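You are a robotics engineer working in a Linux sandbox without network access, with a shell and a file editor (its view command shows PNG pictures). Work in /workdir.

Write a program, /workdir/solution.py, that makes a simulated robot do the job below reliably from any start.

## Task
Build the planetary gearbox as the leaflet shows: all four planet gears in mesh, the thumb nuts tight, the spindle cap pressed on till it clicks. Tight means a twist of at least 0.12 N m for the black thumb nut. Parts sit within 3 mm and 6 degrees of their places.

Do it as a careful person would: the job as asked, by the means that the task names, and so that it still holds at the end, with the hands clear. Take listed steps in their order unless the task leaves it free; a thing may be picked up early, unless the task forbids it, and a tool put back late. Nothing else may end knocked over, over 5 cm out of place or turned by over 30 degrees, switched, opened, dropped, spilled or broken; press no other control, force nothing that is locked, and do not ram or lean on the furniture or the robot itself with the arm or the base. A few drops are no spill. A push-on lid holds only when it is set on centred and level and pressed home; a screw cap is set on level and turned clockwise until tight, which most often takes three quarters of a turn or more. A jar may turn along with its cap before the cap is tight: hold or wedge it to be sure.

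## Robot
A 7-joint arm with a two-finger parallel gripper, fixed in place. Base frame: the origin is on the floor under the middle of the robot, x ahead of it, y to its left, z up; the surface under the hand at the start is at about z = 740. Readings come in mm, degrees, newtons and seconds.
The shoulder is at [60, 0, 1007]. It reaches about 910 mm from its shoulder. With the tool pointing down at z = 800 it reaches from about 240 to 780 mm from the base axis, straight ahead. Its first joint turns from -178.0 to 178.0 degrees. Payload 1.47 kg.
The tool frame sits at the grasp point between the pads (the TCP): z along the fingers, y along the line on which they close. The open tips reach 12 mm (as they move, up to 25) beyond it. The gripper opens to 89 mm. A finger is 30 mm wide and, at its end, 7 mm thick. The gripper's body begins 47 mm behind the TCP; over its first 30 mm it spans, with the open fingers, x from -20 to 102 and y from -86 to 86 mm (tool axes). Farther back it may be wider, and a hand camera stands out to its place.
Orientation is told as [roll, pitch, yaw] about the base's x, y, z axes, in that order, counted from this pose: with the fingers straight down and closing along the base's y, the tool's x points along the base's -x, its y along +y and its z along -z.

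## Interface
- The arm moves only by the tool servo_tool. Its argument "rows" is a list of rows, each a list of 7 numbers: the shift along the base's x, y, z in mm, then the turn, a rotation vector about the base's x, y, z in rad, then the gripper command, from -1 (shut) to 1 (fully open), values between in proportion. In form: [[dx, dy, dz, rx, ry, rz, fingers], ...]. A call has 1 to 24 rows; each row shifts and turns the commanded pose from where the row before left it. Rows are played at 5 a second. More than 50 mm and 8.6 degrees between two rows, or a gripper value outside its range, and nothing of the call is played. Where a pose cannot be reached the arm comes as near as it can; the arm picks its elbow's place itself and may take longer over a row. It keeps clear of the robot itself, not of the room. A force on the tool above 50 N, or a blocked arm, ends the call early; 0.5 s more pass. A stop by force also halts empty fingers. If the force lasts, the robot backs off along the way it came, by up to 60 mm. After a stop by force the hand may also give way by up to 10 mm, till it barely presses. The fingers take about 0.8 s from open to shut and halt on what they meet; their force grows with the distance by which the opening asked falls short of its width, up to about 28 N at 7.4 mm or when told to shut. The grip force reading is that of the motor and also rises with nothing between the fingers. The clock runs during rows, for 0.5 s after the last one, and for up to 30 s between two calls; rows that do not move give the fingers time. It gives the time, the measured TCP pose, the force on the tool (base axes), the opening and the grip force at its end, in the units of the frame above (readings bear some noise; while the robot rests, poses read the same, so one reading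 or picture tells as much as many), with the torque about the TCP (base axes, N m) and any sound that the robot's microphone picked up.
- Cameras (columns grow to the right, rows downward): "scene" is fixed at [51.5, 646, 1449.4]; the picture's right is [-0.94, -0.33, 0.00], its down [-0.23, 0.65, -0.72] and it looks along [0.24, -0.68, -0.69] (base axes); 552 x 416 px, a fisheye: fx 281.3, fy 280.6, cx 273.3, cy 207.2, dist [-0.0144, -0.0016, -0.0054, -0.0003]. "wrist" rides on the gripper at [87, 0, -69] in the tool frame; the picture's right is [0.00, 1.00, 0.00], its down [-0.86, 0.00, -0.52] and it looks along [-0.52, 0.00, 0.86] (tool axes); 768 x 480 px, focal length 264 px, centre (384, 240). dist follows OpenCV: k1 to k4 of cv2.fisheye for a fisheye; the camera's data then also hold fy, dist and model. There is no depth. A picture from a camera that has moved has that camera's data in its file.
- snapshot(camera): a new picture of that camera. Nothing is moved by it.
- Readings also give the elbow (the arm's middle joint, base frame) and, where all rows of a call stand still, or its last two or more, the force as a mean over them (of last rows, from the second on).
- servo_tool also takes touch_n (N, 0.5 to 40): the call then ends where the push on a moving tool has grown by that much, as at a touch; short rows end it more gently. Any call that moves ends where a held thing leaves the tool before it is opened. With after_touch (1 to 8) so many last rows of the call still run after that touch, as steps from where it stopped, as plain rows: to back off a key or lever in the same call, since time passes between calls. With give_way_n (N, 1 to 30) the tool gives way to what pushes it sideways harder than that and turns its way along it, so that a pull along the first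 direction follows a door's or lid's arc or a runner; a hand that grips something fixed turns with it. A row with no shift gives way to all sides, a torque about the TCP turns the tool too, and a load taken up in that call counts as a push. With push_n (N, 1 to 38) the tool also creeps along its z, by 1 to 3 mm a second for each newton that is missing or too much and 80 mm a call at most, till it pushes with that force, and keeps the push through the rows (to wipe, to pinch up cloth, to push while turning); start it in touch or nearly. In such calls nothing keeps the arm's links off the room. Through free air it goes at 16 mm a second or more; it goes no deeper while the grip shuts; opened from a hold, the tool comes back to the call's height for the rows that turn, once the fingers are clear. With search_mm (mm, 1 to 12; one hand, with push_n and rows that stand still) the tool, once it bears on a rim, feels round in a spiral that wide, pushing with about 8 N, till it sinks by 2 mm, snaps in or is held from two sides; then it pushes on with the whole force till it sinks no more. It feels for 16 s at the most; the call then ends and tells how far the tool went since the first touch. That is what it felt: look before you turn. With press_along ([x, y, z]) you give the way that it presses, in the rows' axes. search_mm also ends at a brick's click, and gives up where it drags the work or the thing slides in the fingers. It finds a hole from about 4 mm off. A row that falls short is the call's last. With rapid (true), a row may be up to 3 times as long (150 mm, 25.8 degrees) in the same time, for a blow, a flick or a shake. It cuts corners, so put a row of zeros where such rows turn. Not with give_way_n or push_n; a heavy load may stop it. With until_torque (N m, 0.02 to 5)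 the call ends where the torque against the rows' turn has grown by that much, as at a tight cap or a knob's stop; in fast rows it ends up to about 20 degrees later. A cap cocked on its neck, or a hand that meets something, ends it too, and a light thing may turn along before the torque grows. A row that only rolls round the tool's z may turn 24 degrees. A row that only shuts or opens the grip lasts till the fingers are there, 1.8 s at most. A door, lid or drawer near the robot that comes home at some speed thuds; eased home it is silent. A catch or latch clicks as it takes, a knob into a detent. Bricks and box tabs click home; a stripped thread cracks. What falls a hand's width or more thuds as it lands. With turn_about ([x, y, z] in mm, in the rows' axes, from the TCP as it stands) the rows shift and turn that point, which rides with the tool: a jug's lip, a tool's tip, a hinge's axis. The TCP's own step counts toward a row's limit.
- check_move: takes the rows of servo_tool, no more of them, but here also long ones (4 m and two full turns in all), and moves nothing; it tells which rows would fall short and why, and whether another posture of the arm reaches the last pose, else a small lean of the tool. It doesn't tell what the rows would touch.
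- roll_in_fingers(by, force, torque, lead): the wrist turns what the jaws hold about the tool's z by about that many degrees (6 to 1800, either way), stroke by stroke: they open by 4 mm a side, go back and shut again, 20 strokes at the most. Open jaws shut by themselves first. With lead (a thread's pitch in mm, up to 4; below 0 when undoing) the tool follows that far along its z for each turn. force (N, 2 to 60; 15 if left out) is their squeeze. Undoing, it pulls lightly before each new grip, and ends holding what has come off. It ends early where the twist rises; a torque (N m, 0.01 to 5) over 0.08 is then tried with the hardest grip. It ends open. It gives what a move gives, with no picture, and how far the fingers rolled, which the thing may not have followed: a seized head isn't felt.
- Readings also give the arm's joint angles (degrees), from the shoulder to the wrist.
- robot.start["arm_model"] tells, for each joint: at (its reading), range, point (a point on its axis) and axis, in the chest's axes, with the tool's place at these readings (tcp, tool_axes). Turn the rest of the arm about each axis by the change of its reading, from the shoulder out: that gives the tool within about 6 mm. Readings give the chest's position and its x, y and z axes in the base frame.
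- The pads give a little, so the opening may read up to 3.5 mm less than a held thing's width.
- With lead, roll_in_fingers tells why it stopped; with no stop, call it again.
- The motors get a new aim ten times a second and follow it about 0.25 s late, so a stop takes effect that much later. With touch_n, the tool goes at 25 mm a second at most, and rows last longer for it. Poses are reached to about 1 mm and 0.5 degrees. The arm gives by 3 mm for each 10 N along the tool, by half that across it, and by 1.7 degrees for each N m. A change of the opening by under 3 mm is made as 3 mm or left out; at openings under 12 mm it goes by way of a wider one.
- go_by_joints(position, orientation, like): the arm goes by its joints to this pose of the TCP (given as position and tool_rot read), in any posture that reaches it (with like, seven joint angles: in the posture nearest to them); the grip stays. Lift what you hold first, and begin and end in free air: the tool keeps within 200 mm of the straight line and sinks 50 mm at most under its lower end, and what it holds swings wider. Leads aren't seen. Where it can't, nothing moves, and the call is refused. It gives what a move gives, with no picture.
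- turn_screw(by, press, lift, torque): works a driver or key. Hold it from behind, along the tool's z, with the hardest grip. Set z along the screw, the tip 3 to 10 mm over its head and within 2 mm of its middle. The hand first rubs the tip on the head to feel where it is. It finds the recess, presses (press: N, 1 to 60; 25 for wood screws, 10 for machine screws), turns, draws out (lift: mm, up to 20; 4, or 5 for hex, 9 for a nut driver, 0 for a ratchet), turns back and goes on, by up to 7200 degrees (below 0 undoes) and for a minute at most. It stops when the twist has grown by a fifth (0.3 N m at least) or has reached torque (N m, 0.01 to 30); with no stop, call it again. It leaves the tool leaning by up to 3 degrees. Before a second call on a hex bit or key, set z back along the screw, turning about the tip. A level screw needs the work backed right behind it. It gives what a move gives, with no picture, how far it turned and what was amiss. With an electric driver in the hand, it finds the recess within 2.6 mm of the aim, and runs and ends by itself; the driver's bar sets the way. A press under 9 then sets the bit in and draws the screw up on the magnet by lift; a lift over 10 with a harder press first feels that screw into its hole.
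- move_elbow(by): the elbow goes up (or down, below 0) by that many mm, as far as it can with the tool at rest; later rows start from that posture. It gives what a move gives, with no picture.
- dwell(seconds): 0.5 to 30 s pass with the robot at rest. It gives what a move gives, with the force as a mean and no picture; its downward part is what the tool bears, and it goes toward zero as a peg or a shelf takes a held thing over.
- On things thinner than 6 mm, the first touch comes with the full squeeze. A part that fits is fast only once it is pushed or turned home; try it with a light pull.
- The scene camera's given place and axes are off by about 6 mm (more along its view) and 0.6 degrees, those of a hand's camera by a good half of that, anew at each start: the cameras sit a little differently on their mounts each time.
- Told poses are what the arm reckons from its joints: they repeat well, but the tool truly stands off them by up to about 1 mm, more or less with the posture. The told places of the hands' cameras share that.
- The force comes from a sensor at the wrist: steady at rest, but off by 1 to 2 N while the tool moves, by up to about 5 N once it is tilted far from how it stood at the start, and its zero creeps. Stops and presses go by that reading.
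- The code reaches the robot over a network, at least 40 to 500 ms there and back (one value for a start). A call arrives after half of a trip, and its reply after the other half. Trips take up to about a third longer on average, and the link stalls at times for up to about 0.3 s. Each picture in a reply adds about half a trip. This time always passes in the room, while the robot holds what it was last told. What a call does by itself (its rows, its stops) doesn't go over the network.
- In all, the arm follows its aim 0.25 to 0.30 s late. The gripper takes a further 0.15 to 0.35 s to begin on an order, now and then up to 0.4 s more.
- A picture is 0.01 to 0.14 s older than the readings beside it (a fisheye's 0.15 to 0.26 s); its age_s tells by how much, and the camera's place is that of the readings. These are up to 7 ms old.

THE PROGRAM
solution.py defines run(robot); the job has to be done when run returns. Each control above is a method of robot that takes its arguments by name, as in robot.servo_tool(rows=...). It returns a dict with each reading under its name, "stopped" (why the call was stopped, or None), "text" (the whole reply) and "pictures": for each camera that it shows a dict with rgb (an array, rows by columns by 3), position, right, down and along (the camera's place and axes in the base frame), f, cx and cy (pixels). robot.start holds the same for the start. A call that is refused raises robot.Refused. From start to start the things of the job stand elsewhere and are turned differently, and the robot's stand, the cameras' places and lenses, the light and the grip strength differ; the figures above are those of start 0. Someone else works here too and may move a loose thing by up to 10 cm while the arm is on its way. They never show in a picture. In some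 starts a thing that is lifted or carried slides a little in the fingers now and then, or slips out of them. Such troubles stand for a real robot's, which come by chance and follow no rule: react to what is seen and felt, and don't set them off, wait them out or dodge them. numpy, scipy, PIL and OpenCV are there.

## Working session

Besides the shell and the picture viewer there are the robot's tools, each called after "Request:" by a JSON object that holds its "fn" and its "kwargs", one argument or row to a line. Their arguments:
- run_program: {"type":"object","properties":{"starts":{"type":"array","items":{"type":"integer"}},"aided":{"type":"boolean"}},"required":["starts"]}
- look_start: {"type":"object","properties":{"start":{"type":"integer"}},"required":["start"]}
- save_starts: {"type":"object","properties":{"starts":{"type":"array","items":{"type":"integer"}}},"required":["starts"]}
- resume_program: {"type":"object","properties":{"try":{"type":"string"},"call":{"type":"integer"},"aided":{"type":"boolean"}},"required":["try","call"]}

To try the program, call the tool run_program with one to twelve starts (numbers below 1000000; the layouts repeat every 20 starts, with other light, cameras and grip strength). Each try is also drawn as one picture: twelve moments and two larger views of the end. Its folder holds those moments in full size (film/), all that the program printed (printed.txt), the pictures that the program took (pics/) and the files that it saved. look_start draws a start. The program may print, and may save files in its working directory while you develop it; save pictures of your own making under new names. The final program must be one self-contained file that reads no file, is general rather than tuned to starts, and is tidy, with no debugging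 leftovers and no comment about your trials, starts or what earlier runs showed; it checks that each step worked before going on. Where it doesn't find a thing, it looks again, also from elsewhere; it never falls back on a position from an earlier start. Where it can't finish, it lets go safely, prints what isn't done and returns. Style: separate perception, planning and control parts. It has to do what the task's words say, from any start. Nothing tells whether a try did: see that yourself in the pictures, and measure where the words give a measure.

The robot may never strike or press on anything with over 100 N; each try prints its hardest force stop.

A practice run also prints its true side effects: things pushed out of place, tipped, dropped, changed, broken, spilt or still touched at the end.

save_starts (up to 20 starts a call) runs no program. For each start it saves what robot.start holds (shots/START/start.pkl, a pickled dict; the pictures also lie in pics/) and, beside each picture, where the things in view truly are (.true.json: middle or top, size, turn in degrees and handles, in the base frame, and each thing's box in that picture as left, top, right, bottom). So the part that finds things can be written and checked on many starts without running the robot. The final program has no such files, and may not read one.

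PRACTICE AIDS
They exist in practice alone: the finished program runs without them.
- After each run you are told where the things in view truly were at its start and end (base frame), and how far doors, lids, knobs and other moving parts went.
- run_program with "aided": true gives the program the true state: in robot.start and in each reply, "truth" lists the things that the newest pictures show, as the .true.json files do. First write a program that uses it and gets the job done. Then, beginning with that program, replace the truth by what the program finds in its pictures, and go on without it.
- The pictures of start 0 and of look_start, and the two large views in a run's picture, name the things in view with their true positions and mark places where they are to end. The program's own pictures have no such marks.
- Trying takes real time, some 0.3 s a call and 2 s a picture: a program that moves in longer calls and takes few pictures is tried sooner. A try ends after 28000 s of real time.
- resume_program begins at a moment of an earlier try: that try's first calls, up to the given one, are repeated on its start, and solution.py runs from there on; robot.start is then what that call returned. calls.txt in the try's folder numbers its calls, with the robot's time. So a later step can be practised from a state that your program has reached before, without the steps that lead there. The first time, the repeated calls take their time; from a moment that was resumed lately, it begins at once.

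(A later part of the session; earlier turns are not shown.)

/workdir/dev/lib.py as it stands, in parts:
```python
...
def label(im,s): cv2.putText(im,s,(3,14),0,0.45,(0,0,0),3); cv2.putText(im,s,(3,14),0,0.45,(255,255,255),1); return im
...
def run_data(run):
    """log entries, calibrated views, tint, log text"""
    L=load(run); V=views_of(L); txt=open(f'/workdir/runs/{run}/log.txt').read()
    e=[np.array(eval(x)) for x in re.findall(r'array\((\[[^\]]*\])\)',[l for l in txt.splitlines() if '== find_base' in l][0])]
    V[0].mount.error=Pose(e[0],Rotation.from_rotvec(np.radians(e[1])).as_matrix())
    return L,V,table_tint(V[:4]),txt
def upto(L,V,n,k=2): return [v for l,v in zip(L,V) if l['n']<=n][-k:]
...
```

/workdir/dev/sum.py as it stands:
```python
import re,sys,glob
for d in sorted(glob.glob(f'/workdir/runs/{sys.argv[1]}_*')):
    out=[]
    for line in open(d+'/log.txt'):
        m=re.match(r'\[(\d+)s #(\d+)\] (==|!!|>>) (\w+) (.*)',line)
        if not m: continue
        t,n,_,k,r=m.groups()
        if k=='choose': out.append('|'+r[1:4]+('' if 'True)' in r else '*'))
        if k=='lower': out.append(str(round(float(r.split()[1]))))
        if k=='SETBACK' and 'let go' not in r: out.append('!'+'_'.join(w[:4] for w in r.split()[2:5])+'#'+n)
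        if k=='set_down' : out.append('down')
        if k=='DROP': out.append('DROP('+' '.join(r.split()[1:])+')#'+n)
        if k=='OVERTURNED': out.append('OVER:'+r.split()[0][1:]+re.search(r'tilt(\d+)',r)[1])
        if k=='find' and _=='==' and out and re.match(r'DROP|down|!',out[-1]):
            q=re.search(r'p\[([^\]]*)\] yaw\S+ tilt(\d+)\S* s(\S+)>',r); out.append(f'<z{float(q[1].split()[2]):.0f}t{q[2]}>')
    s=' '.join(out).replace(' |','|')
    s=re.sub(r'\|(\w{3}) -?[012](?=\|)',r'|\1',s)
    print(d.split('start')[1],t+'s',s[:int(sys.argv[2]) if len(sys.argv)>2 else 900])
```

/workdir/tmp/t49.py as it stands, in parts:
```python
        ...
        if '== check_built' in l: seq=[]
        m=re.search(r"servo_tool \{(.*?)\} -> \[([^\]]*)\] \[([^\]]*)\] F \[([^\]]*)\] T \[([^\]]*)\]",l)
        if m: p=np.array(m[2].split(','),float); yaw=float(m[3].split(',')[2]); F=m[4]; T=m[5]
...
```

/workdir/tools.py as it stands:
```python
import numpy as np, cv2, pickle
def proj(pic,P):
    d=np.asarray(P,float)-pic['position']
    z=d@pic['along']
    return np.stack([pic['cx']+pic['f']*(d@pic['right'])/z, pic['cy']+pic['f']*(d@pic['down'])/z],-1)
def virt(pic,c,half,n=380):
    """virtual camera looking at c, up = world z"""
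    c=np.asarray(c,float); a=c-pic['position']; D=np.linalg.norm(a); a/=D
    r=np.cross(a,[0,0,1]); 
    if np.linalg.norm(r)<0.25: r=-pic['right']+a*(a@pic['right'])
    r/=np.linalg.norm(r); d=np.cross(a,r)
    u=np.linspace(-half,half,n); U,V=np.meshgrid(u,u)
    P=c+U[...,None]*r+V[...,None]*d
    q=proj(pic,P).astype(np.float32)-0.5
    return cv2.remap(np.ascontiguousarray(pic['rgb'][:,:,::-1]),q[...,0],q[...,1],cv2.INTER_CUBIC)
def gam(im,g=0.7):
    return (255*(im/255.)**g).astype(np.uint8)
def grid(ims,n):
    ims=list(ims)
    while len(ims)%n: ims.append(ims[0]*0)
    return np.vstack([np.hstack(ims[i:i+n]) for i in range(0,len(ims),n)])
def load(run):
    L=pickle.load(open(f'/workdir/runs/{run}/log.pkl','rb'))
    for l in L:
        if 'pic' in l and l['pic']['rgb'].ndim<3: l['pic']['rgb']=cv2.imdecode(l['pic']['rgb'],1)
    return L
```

Request:
{"fn": "run_program", "kwargs": {
  "starts": [144,145,146,147,148,149,150,151,152,153,154,155],
  "aided": false
}}

```text
start 144: the program ran to its end; ended at 840 s after 462 calls; force stops 0; side effects: none; picture: runs/028_start144/film.png
truly, at the start (base frame, mm): gearbox base middle [483.0, 216.0, 778.0], turned -63.0 degrees; thrust bearing middle [333.0, 279.0, 759.0], turned -47.0 degrees; planet carrier middle [398.0, 327.0, 761.0], turned 57.0 degrees; ring gear middle [294.0, 512.0, 768.0], turned 135.0 degrees; sun gear middle [262.0, 322.0, 770.0], turned -29.0 degrees; planet gear middle [175.0, 450.0, 756.0], turned -57.0 degrees; planet gear middle [245.0, 372.0, 760.0], turned -47.0 degrees; planet gear middle [744.0, -32.0, 760.0], turned -55.0 degrees; planet gear middle [554.0, 115.0, 760.0], turned -67.0 degrees; top bracket middle [746.0, 72.0, 753.0], turned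 -41.0 degrees; gearbox crank middle [674.0, 167.0, 765.0], turned -77.0 degrees; black thumb nut middle [600.0, 166.0, 756.0], turned -103.0 degrees; black thumb nut middle [626.0, 81.0, 756.0], turned -41.0 degrees; black thumb nut middle [640.0, -10.0, 756.0], turned -41.0 degrees; spindle cap middle [687.0, -50.0, 756.0], turned -41.0 degrees; gear board middle [325.0, 403.0, 750.0], turned -47.0 degrees
truly, at the end (base frame, mm): gearbox base middle [484.0, 216.0, 778.0], turned -63.0 degrees; planet carrier middle [484.0, 216.0, 769.0], turned 27.0 degrees; ring gear middle [483.0, 208.0, 769.0], turned 177.0 degrees; planet gear middle [495.0, 195.0, 774.0], turned -167.0 degrees; planet gear middle [473.0, 237.0, 774.0], turned -18.0 degrees; planet gear middle [463.0, 205.0, 774.0], turned -18.0 degrees; planet gear middle [505.0, 227.0, 774.0], turned -47.0 degrees; top bracket middle [472.0, 223.0, 793.0], turned 58.0 degrees; gearbox crank middle [490.0, 204.0, 813.0], turned -63.0 degrees; black thumb nut middle [532.0, 241.0, 803.0], turned -172.0 degrees; black thumb nut middle [438.0, 245.0, 803.0], turned -70.0 degrees; black thumb nut middle [481.0, 162.0, 803.0], turned -86.0 degrees; spindle cap middle [484.0, 216.0, 813.0], turned -89.0 degrees; gear board middle [325.0, 403.0, 750.0], turned -47.0 degrees; cover board middle [672.0, 71.0, 744.0], turned -41.0 degrees; gearbox leaflet middle [687.0, 467.0, 873.0], turned -56.0 degrees
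The gearbox is built.

start 145: the program ran to its end; ended at 820 s after 465 calls; force stops 0; side effects: none; picture: runs/028_start145/film.png
truly, at the start (base frame, mm): gearbox base middle [403.0, 269.0, 778.0], turned -15.0 degrees; thrust bearing middle [221.0, 314.0, 759.0], turned -40.0 degrees; planet carrier middle [286.0, 367.0, 761.0], turned 157.0 degrees; ring gear middle [140.0, 526.0, 768.0], turned -74.0 degrees; sun gear middle [172.0, 357.0, 770.0], turned -40.0 degrees; planet gear middle [75.0, 436.0, 760.0], turned -40.0 degrees; planet gear middle [123.0, 396.0, 760.0], turned -40.0 degrees; planet gear middle [579.0, 64.0, 760.0], turned -66.0 degrees; planet gear middle [642.0, 29.0, 760.0], turned -103.0 degrees; top bracket middle [667.0, 108.0, 753.0], turned -34.0 degrees; gearbox crank middle [591.0, 167.0, 765.0], turned -75.0 degrees; black thumb nut middle [459.0, 61.0, 756.0], turned 12.0 degrees; black thumb nut middle [515.0, 26.0, 756.0], turned -52.0 degrees; black thumb nut middle [571.0, 15.0, 756.0], turned -34.0 degrees; spindle cap middle [623.0, -20.0, 756.0], turned -34.0 degrees; cover board middle [594.0, 99.0, 744.0], turned -34.0 degrees
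truly, at the end (base frame, mm): gearbox base middle [404.0, 268.0, 778.0], turned -15.0 degrees; planet carrier middle [404.0, 268.0, 769.0], turned 74.0 degrees; ring gear middle [410.0, 262.0, 769.0], turned -135.0 degrees; sun gear middle [404.0, 268.0, 784.0], turned -16.0 degrees; planet gear middle [397.0, 245.0, 774.0], turned -60.0 degrees; planet gear middle [410.0, 291.0, 774.0], turned -61.0 degrees; planet gear middle [427.0, 262.0, 774.0], turned -90.0 degrees; planet gear middle [381.0, 275.0, 774.0], turned -120.0 degrees; top bracket middle [408.0, 282.0, 793.0], turned -15.0 degrees; gearbox crank middle [416.0, 265.0, 813.0], turned -16.0 degrees; black thumb nut middle [418.0, 320.0, 803.0], turned -19.0 degrees; black thumb nut middle [352.0, 254.0, 803.0], turned -77.0 degrees; black thumb nut middle [442.0, 230.0, 803.0], turned -78.0 degrees; spindle cap middle [404.0, 268.0, 813.0], turned -30.0 degrees; gearbox leaflet middle [616.0, 456.0, 873.0], turned -39.0 degrees; cover board middle [594.0, 99.0, 744.0], turned -34.0 degrees
The gearbox is built.

start 146: the program ran to its end; ended at 837 s after 460 calls; force stops 0; side effects: none; picture: runs/028_start146/film.png
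truly, at the start (base frame, mm): gearbox base middle [504.0, 303.0, 778.0], turned -79.0 degrees; thrust bearing middle [338.0, 359.0, 759.0], turned -41.0 degrees; planet carrier middle [434.0, 459.0, 761.0], turned -157.0 degrees; ring gear middle [320.0, 570.0, 768.0], turned -53.0 degrees; sun gear middle [291.0, 404.0, 770.0], turned -41.0 degrees; planet gear middle [236.0, 433.0, 760.0], turned 130.0 degrees; planet gear middle [564.0, 87.0, 751.0], turned 104.0 degrees; planet gear middle [631.0, 115.0, 760.0], turned 140.0 degrees; top bracket middle [768.0, 137.0, 753.0], turned -43.0 degrees; gearbox crank middle [700.0, 255.0, 765.0], turned -133.0 degrees; black thumb nut middle [587.0, 160.0, 756.0], turned -85.0 degrees; black thumb nut middle [718.0, 74.0, 756.0], turned 37.0 degrees; black thumb nut middle [660.0, 60.0, 756.0], turned -43.0 degrees; spindle cap middle [705.0, 17.0, 756.0], turned -43.0 degrees; gear board middle [319.0, 482.0, 750.0], turned -41.0 degrees
truly, at the end (base frame, mm): gearbox base middle [504.0, 302.0, 778.0], turned -79.0 degrees; planet carrier middle [504.0, 302.0, 769.0], turned -169.0 degrees; ring gear middle [512.0, 303.0, 769.0], turned -79.0 degrees; planet gear middle [480.0, 297.0, 774.0], turned 86.0 degrees; planet gear middle [528.0, 307.0, 774.0], turned 115.0 degrees; planet gear middle [499.0, 326.0, 774.0], turned -125.0 degrees; top bracket middle [496.0, 313.0, 793.0], turned 41.0 degrees; gearbox crank middle [506.0, 289.0, 813.0], turned -80.0 degrees; black thumb nut middle [557.0, 312.0, 803.0], turned -145.0 degrees; black thumb nut middle [486.0, 251.0, 803.0], turned -21.0 degrees; black thumb nut middle [469.0, 343.0, 803.0], turned -88.0 degrees; spindle cap middle [504.0, 302.0, 813.0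], turned 44.0 degrees; gear board middle [319.0, 482.0, 750.0], turned -41.0 degrees; cover board middle [695.0, 139.0, 744.0], turned -43.0 degrees
truly, parts that move: brown mailer front wall turns from 90 (shut) to 0 (open) degrees: 0 at the start, 0 to 0 on the way, 0 at the end
The gearbox is built.

start 147: the program ran to its end; ended at 1497 s after 897 calls; force stops 0; side effects: none; picture: runs/028_start147/film.png
truly, at the start (base frame, mm): gearbox base middle [406.0, -99.0, 778.0], turned 84.0 degrees; thrust bearing middle [342.0, 50.0, 759.0], turned -86.0 degrees; planet carrier middle [483.0, 24.0, 760.0], turned 76.0 degrees; ring gear middle [519.0, 262.0, 766.0], turned -162.0 degrees; sun gear middle [320.0, 104.0, 770.0], turned -67.0 degrees; planet gear middle [347.0, 280.0, 757.0], turned 82.0 degrees; planet gear middle [313.0, 159.0, 760.0], turned -116.0 degrees; planet gear middle [298.0, -224.0, 752.0], turned 96.0 degrees; planet gear middle [355.0, -276.0, 760.0], turned 151.0 degrees; top bracket middle [489.0, -381.0, 753.0], turned -90.0 degrees; gearbox crank middle [485.0, -257.0, 765.0], turned 121.0 degrees; black thumb nut middle [414.0, -209.0, 756.0], turned -127.0 degrees; black thumb nut middle [362.0, -365.0, 756.0], turned 85.0 degrees; spindle cap middle [391.0, -422.0, 756.0], turned -27.0 degrees; gearbox leaflet middle [710.0, -83.0, 873.0], turned -87.0 degrees; gear board middle [415.0, 151.0, 750.0], turned -86.0 degrees
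truly, at the end (base frame, mm): gearbox base middle [405.0, -100.0, 778.0], turned 84.0 degrees; planet carrier middle [406.0, -100.0, 769.0], turned -8.0 degrees; ring gear middle [409.0, -108.0, 769.0], turned -156.0 degrees; planet gear middle [382.0, -97.0, 774.0], turned 40.0 degrees; planet gear middle [409.0, -77.0, 774.0], turned 128.0 degrees; planet gear middle [403.0, -124.0, 774.0], turned -140.0 degrees; planet gear middle [429.0, -103.0, 774.0], turned -171.0 degrees; top bracket middle [414.0, -89.0, 793.0], turned -36.0 degrees; gearbox crank middle [407.0, -87.0, 813.0], turned 84.0 degrees; black thumb nut middle [352.0, -95.0, 803.0], turned -178.0 degrees; black thumb nut middle [437.0, -57.0, 803.0], turned -113.0 degrees; black thumb nut middle [427.0, -150.0, 803.0], turned 45.0 degrees; spindle cap middle [405.0, -100.0, 813.0], turned -50.0 degrees; gearbox leaflet middle [710.0, -83.0, 873.0], turned -87.0 degrees; cover board middle [440.0, -327.0, 744.0], turned -90.0 degrees; gear board middle [415.0, 151.0, 750.0], turned -86.0 degrees
The gearbox is built.

start 148: the program ran to its end; ended at 981 s after 498 calls; force stops 0; side effects: none; picture: runs/028_start148/film.png
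truly, at the start (base frame, mm): gearbox base middle [441.0, -41.0, 778.0], turned 85.0 degrees; thrust bearing middle [328.0, 111.0, 759.0], turned -94.0 degrees; planet carrier middle [464.0, 171.0, 761.0], turned 76.0 degrees; ring gear middle [444.0, 319.0, 768.0], turned -21.0 degrees; sun gear middle [335.0, 176.0, 770.0], turned -94.0 degrees; planet gear middle [343.0, 301.0, 760.0], turned -94.0 degrees; planet gear middle [338.0, 239.0, 760.0], turned -94.0 degrees; planet gear middle [386.0, -155.0, 757.0], turned 167.0 degrees; planet gear middle [336.0, -176.0, 760.0], turned -86.0 degrees; top bracket middle [479.0, -345.0, 753.0], turned -90.0 degrees; gearbox crank middle [513.0, -230.0, 765.0], turned 46.0 degrees; black thumb nut middle [436.0, -166.0, 756.0], turned -128.0 degrees; black thumb nut middle [307.0, -223.0, 752.0], turned 90.0 degrees; black thumb nut middle [388.0, -342.0, 756.0], turned 163.0 degrees; spindle cap middle [348.0, -380.0, 756.0], turned -90.0 degrees; gear board middle [415.0, 200.0, 750.0], turned -94.0 degrees
truly, at the end (base frame, mm): gearbox base middle [441.0, -41.0, 778.0], turned 85.0 degrees; planet carrier middle [442.0, -41.0, 769.0], turned 82.0 degrees; ring gear middle [446.0, -35.0, 769.0], turned -36.0 degrees; planet gear middle [439.0, -65.0, 774.0], turned 132.0 degrees; planet gear middle [418.0, -38.0, 774.0], turned -108.0 degrees; planet gear middle [465.0, -44.0, 774.0], turned -168.0 degrees; top bracket middle [449.0, -29.0, 793.0], turned -35.0 degrees; gearbox crank middle [443.0, -28.0, 813.0], turned 85.0 degrees; black thumb nut middle [388.0, -36.0, 803.0], turned 176.0 degrees; black thumb nut middle [472.0, 3.0, 803.0], turned -117.0 degrees; black thumb nut middle [464.0, -90.0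, 803.0], turned 130.0 degrees; spindle cap middle [441.0, -41.0, 813.0], turned -118.0 degrees; gearbox leaflet middle [705.0, -107.0, 873.0], turned -94.0 degrees; cover board middle [430.0, -290.0, 744.0], turned -90.0 degrees; gear board middle [415.0, 200.0, 750.0], turned -94.0 degrees
The gearbox is built.

start 149: the program ran to its end; ended at 1060 s after 528 calls; force stops 0; side effects: none; picture: runs/028_start149/film.png
truly, at the start (base frame, mm): gearbox base middle [324.0, -365.0, 778.0], turned -54.0 degrees; thrust bearing middle [323.0, -164.0, 759.0], turned -139.0 degrees; planet carrier middle [388.0, -193.0, 761.0], turned -145.0 degrees; ring gear middle [549.0, -148.0, 768.0], turned -58.0 degrees; sun gear middle [374.0, -123.0, 770.0], turned -139.0 degrees; planet gear middle [500.0, -18.0, 757.0], turned -108.0 degrees; planet gear middle [406.0, -41.0, 757.0], turned -155.0 degrees; planet gear middle [197.0, -466.0, 760.0], turned -46.0 degrees; planet gear middle [76.0, -435.0, 760.0], turned -136.0 degrees; top bracket middle [100.0, -593.0, 753.0], turned -136.0 degrees; gearbox crank middle [175.0, -528.0, 765.0], turned 33.0 degrees; black thumb nut middle [117.0, -409.0, 756.0], turned 42.0 degrees; black thumb nut middle [-3.0, -576.0, 756.0], turned -114.0 degrees; black thumb nut middle [29.0, -479.0, 756.0], turned -136.0 degrees; spindle cap middle [-15.0, -522.0, 756.0], turned -136.0 degrees; cover board middle [106.0, -519.0, 744.0], turned -136.0 degrees
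truly, at the end (base frame, mm): gearbox base middle [322.0, -362.0, 778.0], turned -53.0 degrees; planet carrier middle [322.0, -362.0, 769.0], turned -141.0 degrees; ring gear middle [329.0, -357.0, 769.0], turned -53.0 degrees; planet gear middle [341.0, -347.0, 774.0], turned -99.0 degrees; planet gear middle [337.0, -381.0, 774.0], turned 142.0 degrees; planet gear middle [307.0, -343.0, 774.0], turned -39.0 degrees; planet gear middle [303.0, -377.0, 774.0], turned -158.0 degrees; top bracket middle [332.0, -354.0, 793.0], turned -53.0 degrees; gearbox crank middle [330.0, -373.0, 813.0], turned -53.0 degrees; black thumb nut middle [365.0, -329.0, 803.0], turned 1.0 degrees; black thumb nut middle [329.0, -415.0, 803.0], turned 144.0 degrees; black thumb nut middle [272.0, -341.0, 803.0], turned -167.0 degrees; spindle cap middle [322.0, -362.0, 813.0], turned -90.0 degrees; gearbox leaflet middle [514.0, -503.0, 873.0], turned -122.0 degrees; gear board middle [447.0, -163.0, 750.0], turned -139.0 degrees; cover board middle [106.0, -519.0, 744.0], turned -136.0 degrees
The gearbox is built.

start 150: the program ran to its end; ended at 870 s after 496 calls; force stops 0; side effects: none; picture: runs/028_start150/film.png
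truly, at the start (base frame, mm): gearbox base middle [549.0, 305.0, 778.0], turned -38.0 degrees; thrust bearing middle [327.0, 384.0, 759.0], turned -48.0 degrees; planet carrier middle [448.0, 448.0, 760.0], turned -65.0 degrees; ring gear middle [293.0, 629.0, 768.0], turned 102.0 degrees; sun gear middle [331.0, 306.0, 761.0], turned 80.0 degrees; planet gear middle [193.0, 504.0, 760.0], turned -4.0 degrees; planet gear middle [213.0, 557.0, 760.0], turned 58.0 degrees; planet gear middle [612.0, 134.0, 760.0], turned -175.0 degrees; planet gear middle [558.0, 62.0, 752.0], turned -52.0 degrees; top bracket middle [759.0, 130.0, 753.0], turned -45.0 degrees; gearbox crank middle [652.0, 200.0, 765.0], turned -111.0 degrees; black thumb nut middle [580.0, 189.0, 756.0], turned -147.0 degrees; black thumb nut middle [709.0, -33.0, 749.0], turned -156.0 degrees; black thumb nut middle [648.0, 57.0, 756.0], turned -45.0 degrees; spindle cap middle [719.0, 35.0, 756.0], turned -49.0 degrees; gear board middle [323.0, 508.0, 750.0], turned -48.0 degrees
truly, at the end (base frame, mm): gearbox base middle [549.0, 305.0, 778.0], turned -37.0 degrees; planet carrier middle [550.0, 305.0, 769.0], turned 51.0 degrees; ring gear middle [542.0, 306.0, 769.0], turned 82.0 degrees; planet gear middle [535.0, 286.0, 774.0], turned -21.0 degrees; planet gear middle [531.0, 320.0, 774.0], turned 99.0 degrees; planet gear middle [565.0, 324.0, 774.0], turned 158.0 degrees; top bracket middle [558.0, 316.0, 793.0], turned -38.0 degrees; gearbox crank middle [560.0, 297.0, 813.0], turned -38.0 degrees; black thumb nut middle [582.0, 348.0, 803.0], turned 171.0 degrees; black thumb nut middle [570.0, 255.0, 803.0], turned 122.0 degrees; black thumb nut middle [496.0, 312.0, 803.0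], turned -77.0 degrees; spindle cap middle [549.0, 305.0, 813.0], turned -74.0 degrees; cover board middle [686.0, 135.0, 744.0], turned -45.0 degrees; gear board middle [323.0, 508.0, 750.0], turned -48.0 degrees
The gearbox is built.

start 151: the program ran to its end; ended at 920 s after 513 calls; force stops 0; side effects: none; picture: runs/028_start151/film.png
truly, at the start (base frame, mm): gearbox base middle [509.0, 338.0, 778.0], turned 137.0 degrees; thrust bearing middle [326.0, 356.0, 759.0], turned -50.0 degrees; planet carrier middle [364.0, 438.0, 761.0], turned 134.0 degrees; ring gear middle [323.0, 550.0, 768.0], turned -50.0 degrees; sun gear middle [285.0, 407.0, 770.0], turned -50.0 degrees; planet gear middle [546.0, 182.0, 757.0], turned 29.0 degrees; planet gear middle [588.0, 69.0, 756.0], turned 92.0 degrees; top bracket middle [764.0, 132.0, 753.0], turned -45.0 degrees; gearbox crank middle [683.0, 237.0, 765.0], turned -45.0 degrees; black thumb nut middle [630.0, 29.0, 749.0], turned 25.0 degrees; black thumb nut middle [646.0, 151.0, 756.0], turned -45.0 degrees; black thumb nut middle [741.0, 30.0, 756.0], turned 156.0 degrees; spindle cap middle [702.0, 59.0, 756.0], turned -153.0 degrees; cover board middle [691.0, 137.0, 744.0], turned -45.0 degrees
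truly, at the end (base frame, mm): gearbox base middle [510.0, 338.0, 778.0], turned 137.0 degrees; planet carrier middle [510.0, 338.0, 769.0], turned 46.0 degrees; ring gear middle [518.0, 336.0, 769.0], turned -103.0 degrees; planet gear middle [493.0, 320.0, 774.0], turned 33.0 degrees; planet gear middle [527.0, 321.0, 774.0], turned 3.0 degrees; planet gear middle [526.0, 355.0, 774.0], turned 62.0 degrees; planet gear middle [492.0, 354.0, 774.0], turned 63.0 degrees; top bracket middle [506.0, 351.0, 793.0], turned 17.0 degrees; gearbox crank middle [501.0, 347.0, 813.0], turned 136.0 degrees; black thumb nut middle [494.0, 389.0, 803.0], turned 42.0 degrees; black thumb nut middle [473.0, 298.0, 803.0], turned -101.0 degrees; black thumb nut middle [562.0, 326.0, 803.0], turned 116.0 degrees; spindle cap middle [510.0, 338.0, 813.0], turned 169.0 degrees; gear board middle [325.0, 480.0, 750.0], turned -50.0 degrees; gearbox leaflet middle [680.0, 494.0, 873.0], turned -50.0 degrees
truly, parts that move: brown mailer right front ear turns from 90 (shut) to 0 (open) degrees: -0 at the start, -0 to -0 on the way, -0 at the end
The gearbox is built.

start 152: the program ran to its end; ended at 1006 s after 554 calls; force stops 0; side effects: none; picture: runs/028_start152/film.png
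truly, at the start (base frame, mm): gearbox base middle [456.0, 16.0, 778.0], turned -116.0 degrees; thrust bearing middle [358.0, 167.0, 759.0], turned -87.0 degrees; planet carrier middle [493.0, 169.0, 761.0], turned 23.0 degrees; ring gear middle [442.0, 341.0, 768.0], turned -78.0 degrees; sun gear middle [344.0, 382.0, 770.0], turned -86.0 degrees; planet gear middle [546.0, 360.0, 757.0], turned 92.0 degrees; planet gear middle [337.0, 225.0, 760.0], turned -64.0 degrees; planet gear middle [340.0, -130.0, 760.0], turned -87.0 degrees; planet gear middle [358.0, -205.0, 760.0], turned 171.0 degrees; top bracket middle [479.0, -275.0, 753.0], turned -87.0 degrees; gearbox crank middle [475.0, -158.0, 765.0], turned 92.0 degrees; black thumb nut middle [307.0, -191.0, 751.0], turned -55.0 degrees; black thumb nut middle [403.0, -183.0, 756.0], turned -87.0 degrees; black thumb nut middle [347.0, -256.0, 756.0], turned -87.0 degrees; spindle cap middle [391.0, -301.0, 756.0], turned -141.0 degrees; gearbox leaflet middle [704.0, 105.0, 873.0], turned -98.0 degrees
truly, at the end (base frame, mm): gearbox base middle [456.0, 14.0, 778.0], turned -116.0 degrees; planet carrier middle [456.0, 14.0, 769.0], turned -28.0 degrees; ring gear middle [463.0, 10.0, 769.0], turned -116.0 degrees; planet gear middle [445.0, -7.0, 774.0], turned 141.0 degrees; planet gear middle [467.0, 36.0, 774.0], turned -40.0 degrees; planet gear middle [477.0, 3.0, 774.0], turned -101.0 degrees; planet gear middle [435.0, 25.0, 774.0], turned 171.0 degrees; top bracket middle [455.0, 28.0, 793.0], turned 4.0 degrees; gearbox crank middle [451.0, 3.0, 813.0], turned -116.0 degrees; black thumb nut middle [411.0, -16.0, 803.0], turned -23.0 degrees; black thumb nut middle [504.0, -9.0, 803.0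], turned -130.0 degrees; black thumb nut middle [452.0, 68.0, 803.0], turned -94.0 degrees; spindle cap middle [456.0, 14.0, 813.0], turned -49.0 degrees; gearbox leaflet middle [704.0, 105.0, 873.0], turned -98.0 degrees; cover board middle [428.0, -223.0, 744.0], turned -87.0 degrees; gear board middle [433.0, 266.0, 750.0], turned -87.0 degrees
The gearbox is built.

start 153: the program ran to its end; ended at 856 s after 484 calls; force stops 0; side effects: none; picture: runs/028_start153/film.png
truly, at the start (base frame, mm): gearbox base middle [503.0, 229.0, 778.0], turned -34.0 degrees; thrust bearing middle [291.0, 252.0, 759.0], turned -47.0 degrees; planet carrier middle [362.0, 289.0, 761.0], turned 178.0 degrees; ring gear middle [304.0, 534.0, 766.0], turned -21.0 degrees; sun gear middle [248.0, 301.0, 770.0], turned -47.0 degrees; planet gear middle [115.0, 401.0, 757.0], turned 88.0 degrees; planet gear middle [204.0, 345.0, 760.0], turned -47.0 degrees; planet gear middle [561.0, -21.0, 760.0], turned -131.0 degrees; planet gear middle [725.0, -124.0, 756.0], turned 87.0 degrees; top bracket middle [735.0, 11.0, 753.0], turned -41.0 degrees; gearbox crank middle [631.0, 39.0, 765.0], turned -142.0 degrees; black thumb nut middle [556.0, 65.0, 756.0], turned -123.0 degrees; black thumb nut middle [588.0, 156.0, 747.0], turned -12.0 degrees; black thumb nut middle [669.0, -58.0, 756.0], turned 17.0 degrees; spindle cap middle [675.0, -110.0, 756.0], turned -41.0 degrees; gear board middle [284.0, 376.0, 750.0], turned -47.0 degrees
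truly, at the end (base frame, mm): gearbox base middle [504.0, 228.0, 778.0], turned -34.0 degrees; planet carrier middle [504.0, 228.0, 769.0], turned 147.0 degrees; ring gear middle [509.0, 234.0, 769.0], turned -34.0 degrees; sun gear middle [504.0, 228.0, 784.0], turned -33.0 degrees; planet gear middle [491.0, 208.0, 774.0], turned 70.0 degrees; planet gear middle [484.0, 241.0, 774.0], turned -140.0 degrees; planet gear middle [517.0, 248.0, 774.0], turned -81.0 degrees; planet gear middle [524.0, 215.0, 774.0], turned 101.0 degrees; top bracket middle [512.0, 239.0, 793.0], turned -34.0 degrees; gearbox crank middle [515.0, 221.0, 813.0], turned -34.0 degrees; black thumb nut middle [450.0, 232.0, 803.0], turned 178.0 degrees; black thumb nut middle [534.0, 272.0, 803.0], turned -33.0 degrees; black thumb nut middle [528.0, 179.0, 803.0], turned -24.0 degrees; spindle cap middle [504.0, 228.0, 813.0], turned -49.0 degrees; gearbox leaflet middle [685.0, 358.0, 873.0], turned -49.0 degrees; gear board middle [284.0, 376.0, 750.0], turned -47.0 degrees
The gearbox is built.

start 154: the program ran to its end; ended at 1008 s after 577 calls; force stops 0; side effects: none; picture: runs/028_start154/film.png
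truly, at the start (base frame, mm): gearbox base middle [400.0, 273.0, 778.0], turned -35.0 degrees; thrust bearing middle [209.0, 329.0, 759.0], turned -48.0 degrees; planet carrier middle [279.0, 370.0, 761.0], turned 7.0 degrees; ring gear middle [227.0, 574.0, 768.0], turned -44.0 degrees; sun gear middle [134.0, 390.0, 770.0], turned -73.0 degrees; planet gear middle [115.0, 510.0, 760.0], turned 2.0 degrees; planet gear middle [99.0, 423.0, 760.0], turned 59.0 degrees; planet gear middle [432.0, 76.0, 756.0], turned -110.0 degrees; planet gear middle [488.0, 43.0, 760.0], turned 179.0 degrees; top bracket middle [653.0, 95.0, 753.0], turned -45.0 degrees; gearbox crank middle [571.0, 200.0, 765.0], turned -45.0 degrees; black thumb nut middle [501.0, 209.0, 749.0], turned 142.0 degrees; black thumb nut middle [523.0, 84.0, 756.0], turned -21.0 degrees; black thumb nut middle [599.0, 23.0, 756.0], turned 101.0 degrees; spindle cap middle [585.0, -23.0, 756.0], turned -45.0 degrees; cover board middle [580.0, 99.0, 744.0], turned -45.0 degrees
truly, at the end (base frame, mm): gearbox base middle [400.0, 273.0, 778.0], turned -35.0 degrees; planet carrier middle [400.0, 273.0, 769.0], turned -36.0 degrees; ring gear middle [403.0, 265.0, 769.0], turned -155.0 degrees; planet gear middle [380.0, 287.0, 774.0], turned -109.0 degrees; planet gear middle [414.0, 292.0, 774.0], turned 41.0 degrees; planet gear middle [386.0, 253.0, 774.0], turned -81.0 degrees; planet gear middle [419.0, 259.0, 774.0], turned -49.0 degrees; top bracket middle [408.0, 284.0, 793.0], turned -35.0 degrees; gearbox crank middle [410.0, 265.0, 813.0], turned -37.0 degrees; black thumb nut middle [423.0, 224.0, 803.0], turned 63.0 degrees; black thumb nut middle [431.0, 317.0, 803.0], turned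 -63.0 degrees; black thumb nut middle [346.0, 277.0, 803.0], turned 61.0 degrees; spindle cap middle [400.0, 273.0, 813.0], turned -63.0 degrees; gearbox leaflet middle [587.0, 467.0, 873.0], turned -37.0 degrees; cover board middle [580.0, 99.0, 744.0], turned -45.0 degrees; gear board middle [205.0, 453.0, 750.0], turned -48.0 degrees
The gearbox is built.

start 155: the program ran to its end; ended at 889 s after 514 calls; force stops 0; side effects: none; picture: runs/028_start155/film.png
truly, at the start (base frame, mm): gearbox base middle [369.0, 257.0, 778.0], turned -2.0 degrees; thrust bearing middle [235.0, 337.0, 759.0], turned -44.0 degrees; planet carrier middle [279.0, 446.0, 761.0], turned 166.0 degrees; ring gear middle [123.0, 547.0, 768.0], turned 53.0 degrees; sun gear middle [71.0, 378.0, 752.0], turned -24.0 degrees; planet gear middle [176.0, 333.0, 756.0], turned 136.0 degrees; planet gear middle [232.0, 508.0, 760.0], turned -112.0 degrees; planet gear middle [434.0, 74.0, 756.0], turned 62.0 degrees; planet gear middle [568.0, -61.0, 756.0], turned -132.0 degrees; top bracket middle [653.0, 95.0, 753.0], turned -45.0 degrees; gearbox crank middle [585.0, 201.0, 765.0], turned 141.0 degrees; black thumb nut middle [650.0, -18.0, 751.0], turned 40.0 degrees; black thumb nut middle [535.0, 113.0, 756.0], turned -45.0 degrees; black thumb nut middle [542.0, 43.0, 756.0], turned -27.0 degrees; spindle cap middle [585.0, -23.0, 756.0], turned -45.0 degrees; gear board middle [223.0, 460.0, 750.0], turned -44.0 degrees
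truly, at the end (base frame, mm): gearbox base middle [369.0, 257.0, 778.0], turned -2.0 degrees; planet carrier middle [369.0, 257.0, 769.0], turned 180.0 degrees; ring gear middle [370.0, 265.0, 769.0], turned -2.0 degrees; sun gear middle [369.0, 257.0, 784.0], turned -57.0 degrees; planet gear middle [369.0, 233.0, 774.0], turned 162.0 degrees; planet gear middle [369.0, 281.0, 774.0], turned -110.0 degrees; planet gear middle [345.0, 257.0, 774.0], turned 40.0 degrees; planet gear middle [393.0, 257.0, 774.0], turned -139.0 degrees; top bracket middle [369.0, 270.0, 793.0], turned -2.0 degrees; gearbox crank middle [585.0, 201.0, 765.0], turned 141.0 degrees; black thumb nut middle [650.0, -18.0, 751.0], turned 41.0 degrees; black thumb nut middle [371.0, 311.0, 803.0], turned -93.0 degrees; black thumb nut middle [330.0, 460.0, 756.0], turned 170.0 degrees; spindle cap middle [585.0, -23.0, 756.0], turned -45.0 degrees; gear board middle [223.0, 460.0, 750.0], turned -44.0 degrees; gearbox leaflet middle [623.0, 408.0, 873.0], turned -44.0 degrees
Stopped: the nut could not be lined up with its place. Not fitted: nut, nut, crank, cap.
```

```bash
cd /workdir; python dev/sum.py 028 700 | cut -c1-700; awk '/== run_down/{f=1} f' runs/028_start155/log.txt | grep -E "check_held|check_built|SETBACK|choose|== lower|== find " | cut -c1-200 | head -40
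```

```text
144 834s |bea|car|rin|sun|pla|pla|pla|pla|bra|nut 5|nut 5|nut 5|cra 8 8 7 8 6 -2|cap 1
145 816s |bea|car|rin|sun|pla|pla|pla|pla !is_no_long#183 <z750t0>|pla|bra|nut 6|nut 6|nut 5|cra 7 -1|cap 1
146 831s |bea|car|rin|sun|pla|pla|pla|pla|bra|nut 5|nut 5|nut 5|cra 8 5 6 -1|cap 2
147 1490s |bea|car|rin|sun|pla|pla|pla|pla* down <z749t0>|pla|bra|nut 5|nut 5|nut 5|cra|cap 1
148 974s |bea|car|rin|sun|pla|pla !did_not_get#158 <z749t0>|pla|pla|pla|bra|nut 5|nut 5|nut* down <z749t0>|nut 5|cra 8 8 8 8 8 8 -1|cap 8
149 1055s |bea|car|rin !slip_out_of#120 <z749t0>|rin|sun|pla 14 2|pla|pla|pla|bra 6 -1|nut 6|nut 5|nut 7|cra !is_no_long#454 <z752t69>|cra* down <z749t0>|cra 8 7 8 7 -1|cap 1
150 864s |bea|car|rin|sun|pla !slip_out_of#144 <z749t0>|pla|pla|pla|pla* down <z750t0>|pla|bra|nut 5|nut 5|nut 6|cra 8 8 5 -1|cap 2
151 914s |bea|car|rin|sun|pla|pla|pla|pla|bra|nut 5|nut 5|nut 6|cra !slip_out_of#428 <z749t0>|cra !slip_out_of#447 <z749t0>|cra 8 8 8 8 8 8 8 8 0|cap 1
152 1000s |bea|car|rin 50 0|sun|pla|pla|pla|pla|bra|nut 5|nut 5|nut !slip_out_of#361 <z748t0>|nut 5|cra 7 6 6 6 5 5 5 5 5 6 6 6 6 6 6 6 6 6 6 6 !coul_not_be#497 down <z749t0>|cra 7 -1|cap 1
153 850s |bea|car|rin|sun|pla|pla|pla|pla* down <z749t0>|pla|bra 6 -1|nut 6|nut 6|nut 6|cra 8 6 -1|cap 0
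154 1003s |bea|car|rin|sun|pla|pla|pla !did_not_get#232 <z749t0>|pla|pla !coul_not_be#261 down <z749t0>|pla down <z749t0>|pla down <z749t0>|pla|bra|nut 5|nut 4|nut 6|cra 8 0|cap 1
155 871s |bea !slip_out_of#91 <z747t35>|bea|car|rin|sun* down <z749t0>|sun|pla|pla 18 17 17 17 -1|pla|pla|bra 15 7 7 7 -1|nut 5|nut !coul_not_be#353 down !slip_out_of#355 <z749t0>|nut !slip_out_of#370 <z749t0>|nut !coul_not_be#386 down <z749t0>|nut !coul_not_be#408 down <z749t0>|nut !coul_not_be#430 down <z749t0>|nut !slip_out_of#450 <z753t88>|nut* down <z762t90>|nut* down <z750t0>|nut !coul_not_be#505 down
[601s #343] == choose (nut) -> (<nut p[541.29  42.45 748.92] yaw1.5 tilt0.1 s0.72>, <grip w24 c0.0 lean0 p[ 0.   0.  29.1]>, True)  cpu0.9
[613s #350] == check_held  -> True p[-0.2  0.2 28.9] axis[-0.2  0.2] yaw0.0 s0.73 cpu0.0
[621s #353] == check_held  -> False p[-6.5  0.1 27.8] axis[35.3  0.2] yaw0.6 s0.46 cpu0.2
[621s #353] == check_built  -> True [('base', [370.2, 256.7], -1.5, 0.72), ('carrier', [369.6, 257.0], -5.5, 0.62), ('sun', [369.6, 256.7], 4.8, 0.6)] cpu0.2
[621s #353] !! SETBACK the nut could not be lined up with its place
[628s #355] !! SETBACK the nut slipped out of the fingers
[635s #362] == find  -> <nut p[319.04 445.36 749.31] yaw-5.5 tilt0.0 s0.74>  cpu0.9
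[635s #362] == choose (nut) -> (<nut p[319.04 445.36 749.31] yaw-5.5 tilt0.0 s0.74>, <grip w24 c0.0 lean0 p[ 0.   0.  29.1]>, True)  cpu0.9
[644s #369] == check_held  -> True p[ 0.   0.1 29.2] axis[-0.1  0. ] yaw60.0 s0.72 cpu0.0
[647s #370] !! SETBACK the nut slipped out of the fingers
[654s #377] == find  -> <nut p[301.42 371.09 749.17] yaw-14.4 tilt0.0 s0.72>  cpu0.9
[654s #377] == choose (nut) -> (<nut p[301.42 371.09 749.17] yaw-14.4 tilt0.0 s0.72>, <grip w24 c0.0 lean0 p[ 0.   0.  29.1]>, True)  cpu0.9
[664s #384] == check_held  -> True p[-0.2  0.2 28.9] axis[-0.2  0.1] yaw75.0 s0.60 cpu0.0
[669s #386] == check_held  -> False p[-3.7  0.2 27.5] axis[27.9 -0.2] yaw76.4 s0.42 cpu0.2
[669s #386] == check_built  -> True [('base', [370.2, 256.5], -1.6, 0.72), ('carrier', [369.5, 257.0], -5.7, 0.64), ('sun', [369.6, 256.5], 4.8, 0.6)] cpu0.1
[669s #386] !! SETBACK the nut could not be lined up with its place
[688s #398] == find  -> <nut p[323.6  455.84 749.19] yaw-5.5 tilt0.0 s0.74>  cpu0.9
[688s #398] == choose (nut) -> (<nut p[323.6  455.84 749.19] yaw-5.5 tilt0.0 s0.74>, <grip w24 c0.0 lean0 p[ 0.   0.  29.1]>, True)  cpu0.9
[698s #405] == check_held  -> True p[ 0.1  0.1 29.2] axis[0. 0.] yaw60.0 s0.73 cpu0.0
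[705s #408] == check_held  -> False p[-5.8  0.  30.8] axis[34.7  0.4] yaw66.1 s0.47 cpu0.2
[705s #408] == check_built  -> True [('base', [370.3, 256.7], -1.6, 0.72), ('carrier', [369.5, 257.2], -6.2, 0.65), ('sun', [369.5, 256.8], 6.3, 0.44)] cpu0.1
[705s #408] !! SETBACK the nut could not be lined up with its place
[726s #420] == find  -> <nut p[326.99 460.09 749.14] yaw-4.9 tilt0.0 s0.74>  cpu0.8
[726s #420] == choose (nut) -> (<nut p[326.99 460.09 749.14] yaw-4.9 tilt0.0 s0.74>, <grip w24 c0.0 lean0 p[ 0.   0.  29.1]>, True)  cpu0.8
[735s #427] == check_held  -> True p[-0.1  0.2 29. ] axis[-0.1  0.1] yaw60.0 s0.72 cpu0.0
[743s #430] == check_held  -> False p[-2.6 -0.1 27.9] axis[25.1  0.1] yaw63.1 s0.44 cpu0.2
[743s #430] == check_built  -> True [('base', [370.2, 256.7], -1.6, 0.72), ('carrier', [369.4, 257.2], -6.6, 0.65), ('sun', [369.2, 257.2], 6.3, 0.45)] cpu0.1
[743s #430] !! SETBACK the nut could not be lined up with its place
[762s #442] == find  -> <nut p[323.84 454.74 749.  ] yaw-3.2 tilt0.0 s0.74>  cpu0.9
[762s #442] == choose (nut) -> (<nut p[323.84 454.74 749.  ] yaw-3.2 tilt0.0 s0.74>, <grip w24 c0.0 lean0 p[ 0.   0.  29.1]>, True)  cpu0.8
[772s #449] == check_held  -> True p[-0.3  0.1 28.8] axis[-0.2 -0.1] yaw60.0 s0.69 cpu0.0
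[775s #450] !! SETBACK the nut slipped out of the fingers
[782s #457] == find  -> <nut p[306.38 353.05 752.89] yaw3.1 tilt88.8 s0.65>  cpu0.9
[782s #457] == choose (nut) -> (<nut p[306.38 353.05 752.89] yaw3.1 tilt88.8 s0.65>, <grip w24 c1.6 lean110 p[-13.1  14.6   4.2]>, False)  cpu6.0
[800s #464] == check_held  -> True p[-10.3  -0.1  17.3] axis[53.5  0.7] yaw-107.0 s0.63 cpu0.0
[820s #475] == find  -> <nut p[217.37 484.2  762.49] yaw-0.6 tilt90.6 s0.73>  cpu0.8
[820s #475] == choose (nut) -> (<nut p[217.37 484.2  762.49] yaw-0.6 tilt90.6 s0.73>, <grip w24 c2.0 lean75 p[ -4.4 -16.5  23.6]>, False)  cpu1.6
[831s #482] == check_held  -> True p[-18.3   0.1  22.8] axis[55.4  0.2] yaw86.2 s0.59 cpu0.0
[851s #493] == find  -> <nut p[219.77 490.96 749.53] yaw0.0 tilt0.0 s0.74>  cpu0.8
[851s #493] == choose (nut) -> (<nut p[219.77 490.96 749.53] yaw0.0 tilt0.0 s0.74>, <grip w24 c0.0 lean0 p[ 0.   0.  29.1]>, True)  cpu0.7
```

```bash
cd /workdir && grep -E "#(34[6-9]|35[0-5]|36[5-9]|370|38[2-6]|40[4-8]|44[8-9]|450)\]" runs/028_start155/log.txt | grep servo_tool | sed 's/servo_tool//' | cut -c1-290; cat > tmp/t50.py <<'EOF'
exec(open('/workdir/dev/lib.py').read())
L,V,tint,txt=run_data('028_start155')
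ims=[label(np.ascontiguousarray(gam(cv2.resize(upto(L,V,n,1)[0].rgb[:,:,::-1],(640,400)))),str(n)) for n in (350,353,384,386)]
cv2.imwrite('tmp/a.png',np.vstack([np.hstack(ims[:2]),np.hstack(ims[2:])]))
EOF
python tmp/t50.py
```

```text
[609s #346]     {'n': 3, 'd': [0.2, 0.0, -33.9]} -> [540.8, 42.7, 803.0] [-0.1, 0.1, -177.5] F [-0.2, 0.1, 0.6] T [-0.02, -0.02, 0.0] w 33.1 0.2 q [22, 18, -18, 125, 9, 38, -4]   
[611s #347]     {'touch_n': 5, 'n': 7, 'd': [0.0, -0.0, -25.0]} -> [541.1, 43.3, 777.7] [-0.2, 0.1, -177.5] F [-0.2, 0.5, 0.4] T [-0.08, -0.03, 0.01] w 33.1 0.0 q [22, 21, -16, 126, 10, 35, -5]   
[612s #348]     {'n': 2, 'd': [0.0, 0.0, 0.0]} -> [541.1, 43.3, 777.9] [-0.2, 0.1, -177.5] F [-0.18, 0.39, 0.59] T [-0.07, -0.02, 0.01] w 24.7 27.6 q [22, 21, -16, 126, 10, 35, -5]   
[613s #349]     {'n': 2, 'd': [0.0, 0.0, 13.0]} -> [541.0, 42.4, 791.1] [-0.2, 0.1, -177.5] F [-0.3, 0.3, 0.3] T [-0.05, -0.05, 0.0] w 24.7 28.2 q [22, 19, -17, 125, 10, 36, -4]   
[619s #351]     {'n': 24, 'd': [-155.0, 210.7, 61.6]} -> [386.6, 253.3, 852.8] [0.4, 0.0, -40.1] F [-0.2, 0.0, 0.3] T [-0.01, -0.02, 0.0] w 24.3 28.0 q [27, -1, 11, 139, 0, 42, -102]   
[621s #352]     {'n': 8, 'd': [-65.0, -23.1, -13.5]} -> [321.5, 230.3, 839.1] [0.5, -0.1, -1.6] F [0.22, 0.43, 0.24] T [-0.05, 0.02, 0.01] w 24.3 28.6 q [31, -11, 10, 152, 4, 38, -140]   
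[623s #354]     {'n': 2, 'd': [0.0, 0.0, 5.0]} -> [321.2, 230.1, 844.5] [0.5, -0.1, -1.6] F [-0.2, 0.2, 0.2] T [-0.03, -0.03, 0.0] w 24.3 28.6 q [31, -12, 10, 152, 4, 39, -140]   
[628s #355]     {'n': 24, 'd': [-3.0, 215.4, -45.0]} -> [319.0, 445.7, 799.1] [0.0, 6.8, -119.6] F [0.0, 0.5, 0.3] T [-0.09, 0.01, 0.01] w 0.0 20.3 q [43, 20, 17, 124, -11, 30, 7] {'stopped in row 24': 'the held thing left the tool; the commanded pose is now the measured one'} stopped in r
[640s #365]     {'n': 3, 'd': [-0.0, 0.3, -34.9]} -> [319.1, 446.0, 803.3] [0.1, -0.1, -128.8] F [-0.1, 0.2, 0.5] T [-0.04, -0.01, 0.01] w 33.1 0.0 q [43, 23, 17, 117, -10, 41, 16]   
[642s #366]     {'touch_n': 5, 'n': 7, 'd': [-0.0, -0.0, -25.0]} -> [319.4, 445.7, 778.8] [0.1, -0.1, -128.8] F [0.0, 0.5, 0.6] T [-0.08, 0.01, 0.0] w 33.1 0.0 q [44, 26, 16, 118, -12, 38, 17]   
[643s #367]     {'n': 2, 'd': [0.0, 0.0, 0.0]} -> [319.4, 445.7, 778.8] [0.1, -0.1, -128.8] F [-0.02, 0.5, 0.51] T [-0.08, 0.0, 0.0] w 24.3 27.9 q [44, 26, 16, 118, -12, 38, 17]   
[644s #368]     {'n': 2, 'd': [0.0, 0.0, 12.6]} -> [319.3, 445.5, 791.6] [0.1, -0.1, -128.8] F [0.0, 0.3, 0.1] T [-0.06, 0.0, 0.0] w 24.3 28.4 q [44, 24, 17, 118, -11, 40, 16]   
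[647s #370]     {'n': 24, 'd': [3.0, -215.1, 48.0]} -> [290.2, 322.7, 793.1] [0.1, 0.4, -80.3] F [0.0, 0.9, 0.2] T [-0.12, -0.02, 0.0] w 0.0 21.1 q [27, 6, 27, 144, -4, 30, -42] {'stopped in row 10': 'the held thing left the tool; the commanded pose is now the measured one'} stopped in row
[663s #382]     {'n': 2, 'd': [0.0, 0.0, 0.0]} -> [301.1, 371.4, 777.8] [0.0, 0.0, -122.3] F [-0.25, 0.49, 0.39] T [-0.08, -0.03, 0.01] w 24.3 27.8 q [28, 16, 28, 134, -15, 32, 10]   
[664s #383]     {'n': 2, 'd': [0.0, 0.0, 12.7]} -> [300.9, 371.6, 791.1] [0.0, 0.0, -122.3] F [0.1, 0.6, 0.3] T [-0.1, 0.02, 0.0] w 24.3 28.1 q [27, 14, 29, 134, -13, 34, 9]   
[669s #385]     {'n': 23, 'd': [20.9, -141.1, 48.1]} -> [320.9, 229.4, 839.2] [0.1, 0.1, -1.8] F [-0.11, 0.17, 0.02] T [-0.05, -0.03, 0.0] w 24.3 28.1 q [20, -12, 22, 152, 7, 39, -142]   
[698s #404]     {'n': 2, 'd': [0.0, 0.0, 12.7]} -> [323.0, 456.5, 790.9] [0.0, 0.0, -129.3] F [-0.2, 0.4, 0.2] T [-0.06, -0.02, 0.0] w 24.3 28.6 q [35, 28, 26, 114, -18, 42, 22]   
[704s #406]     {'n': 24, 'd': [-0.6, -226.5, 49.1]} -> [322.3, 230.5, 840.2] [0.1, 0.2, -1.7] F [-0.6, 0.8, 0.3] T [-0.12, -0.07, 0.01] w 24.3 27.6 q [16, -12, 26, 151, 8, 39, -143]   
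[705s #407]     {'n': 2, 'd': [0.0, 0.0, 0.0]} -> [322.4, 230.3, 840.0] [0.1, 0.2, -1.7] F [-0.4, 0.63, 0.32] T [-0.1, -0.06, 0.0] w 24.3 27.7 q [16, -12, 26, 152, 8, 39, -143]   
[772s #448]     {'n': 2, 'd': [0.0, 0.0, 12.9]} -> [324.0, 454.3, 790.3] [0.1, 0.1, -125.6] F [-0.1, 0.6, 0.4] T [-0.09, -0.01, 0.0] w 24.3 27.4 q [36, 27, 25, 115, -17, 41, 17]   
[775s #450]     {'n': 24, 'd': [-2.3, -223.6, 48.8]} -> [290.0, 313.3, 793.4] [0.2, 0.1, -72.8] F [0.2, 0.7, 0.3] T [-0.11, 0.04, 0.0] w 0.0 20.6 q [14, 5, 39, 146, -6, 30, -49] {'stopped in row 11': 'the held thing left the tool; the commanded pose is now the measured one'} stopped in row
```

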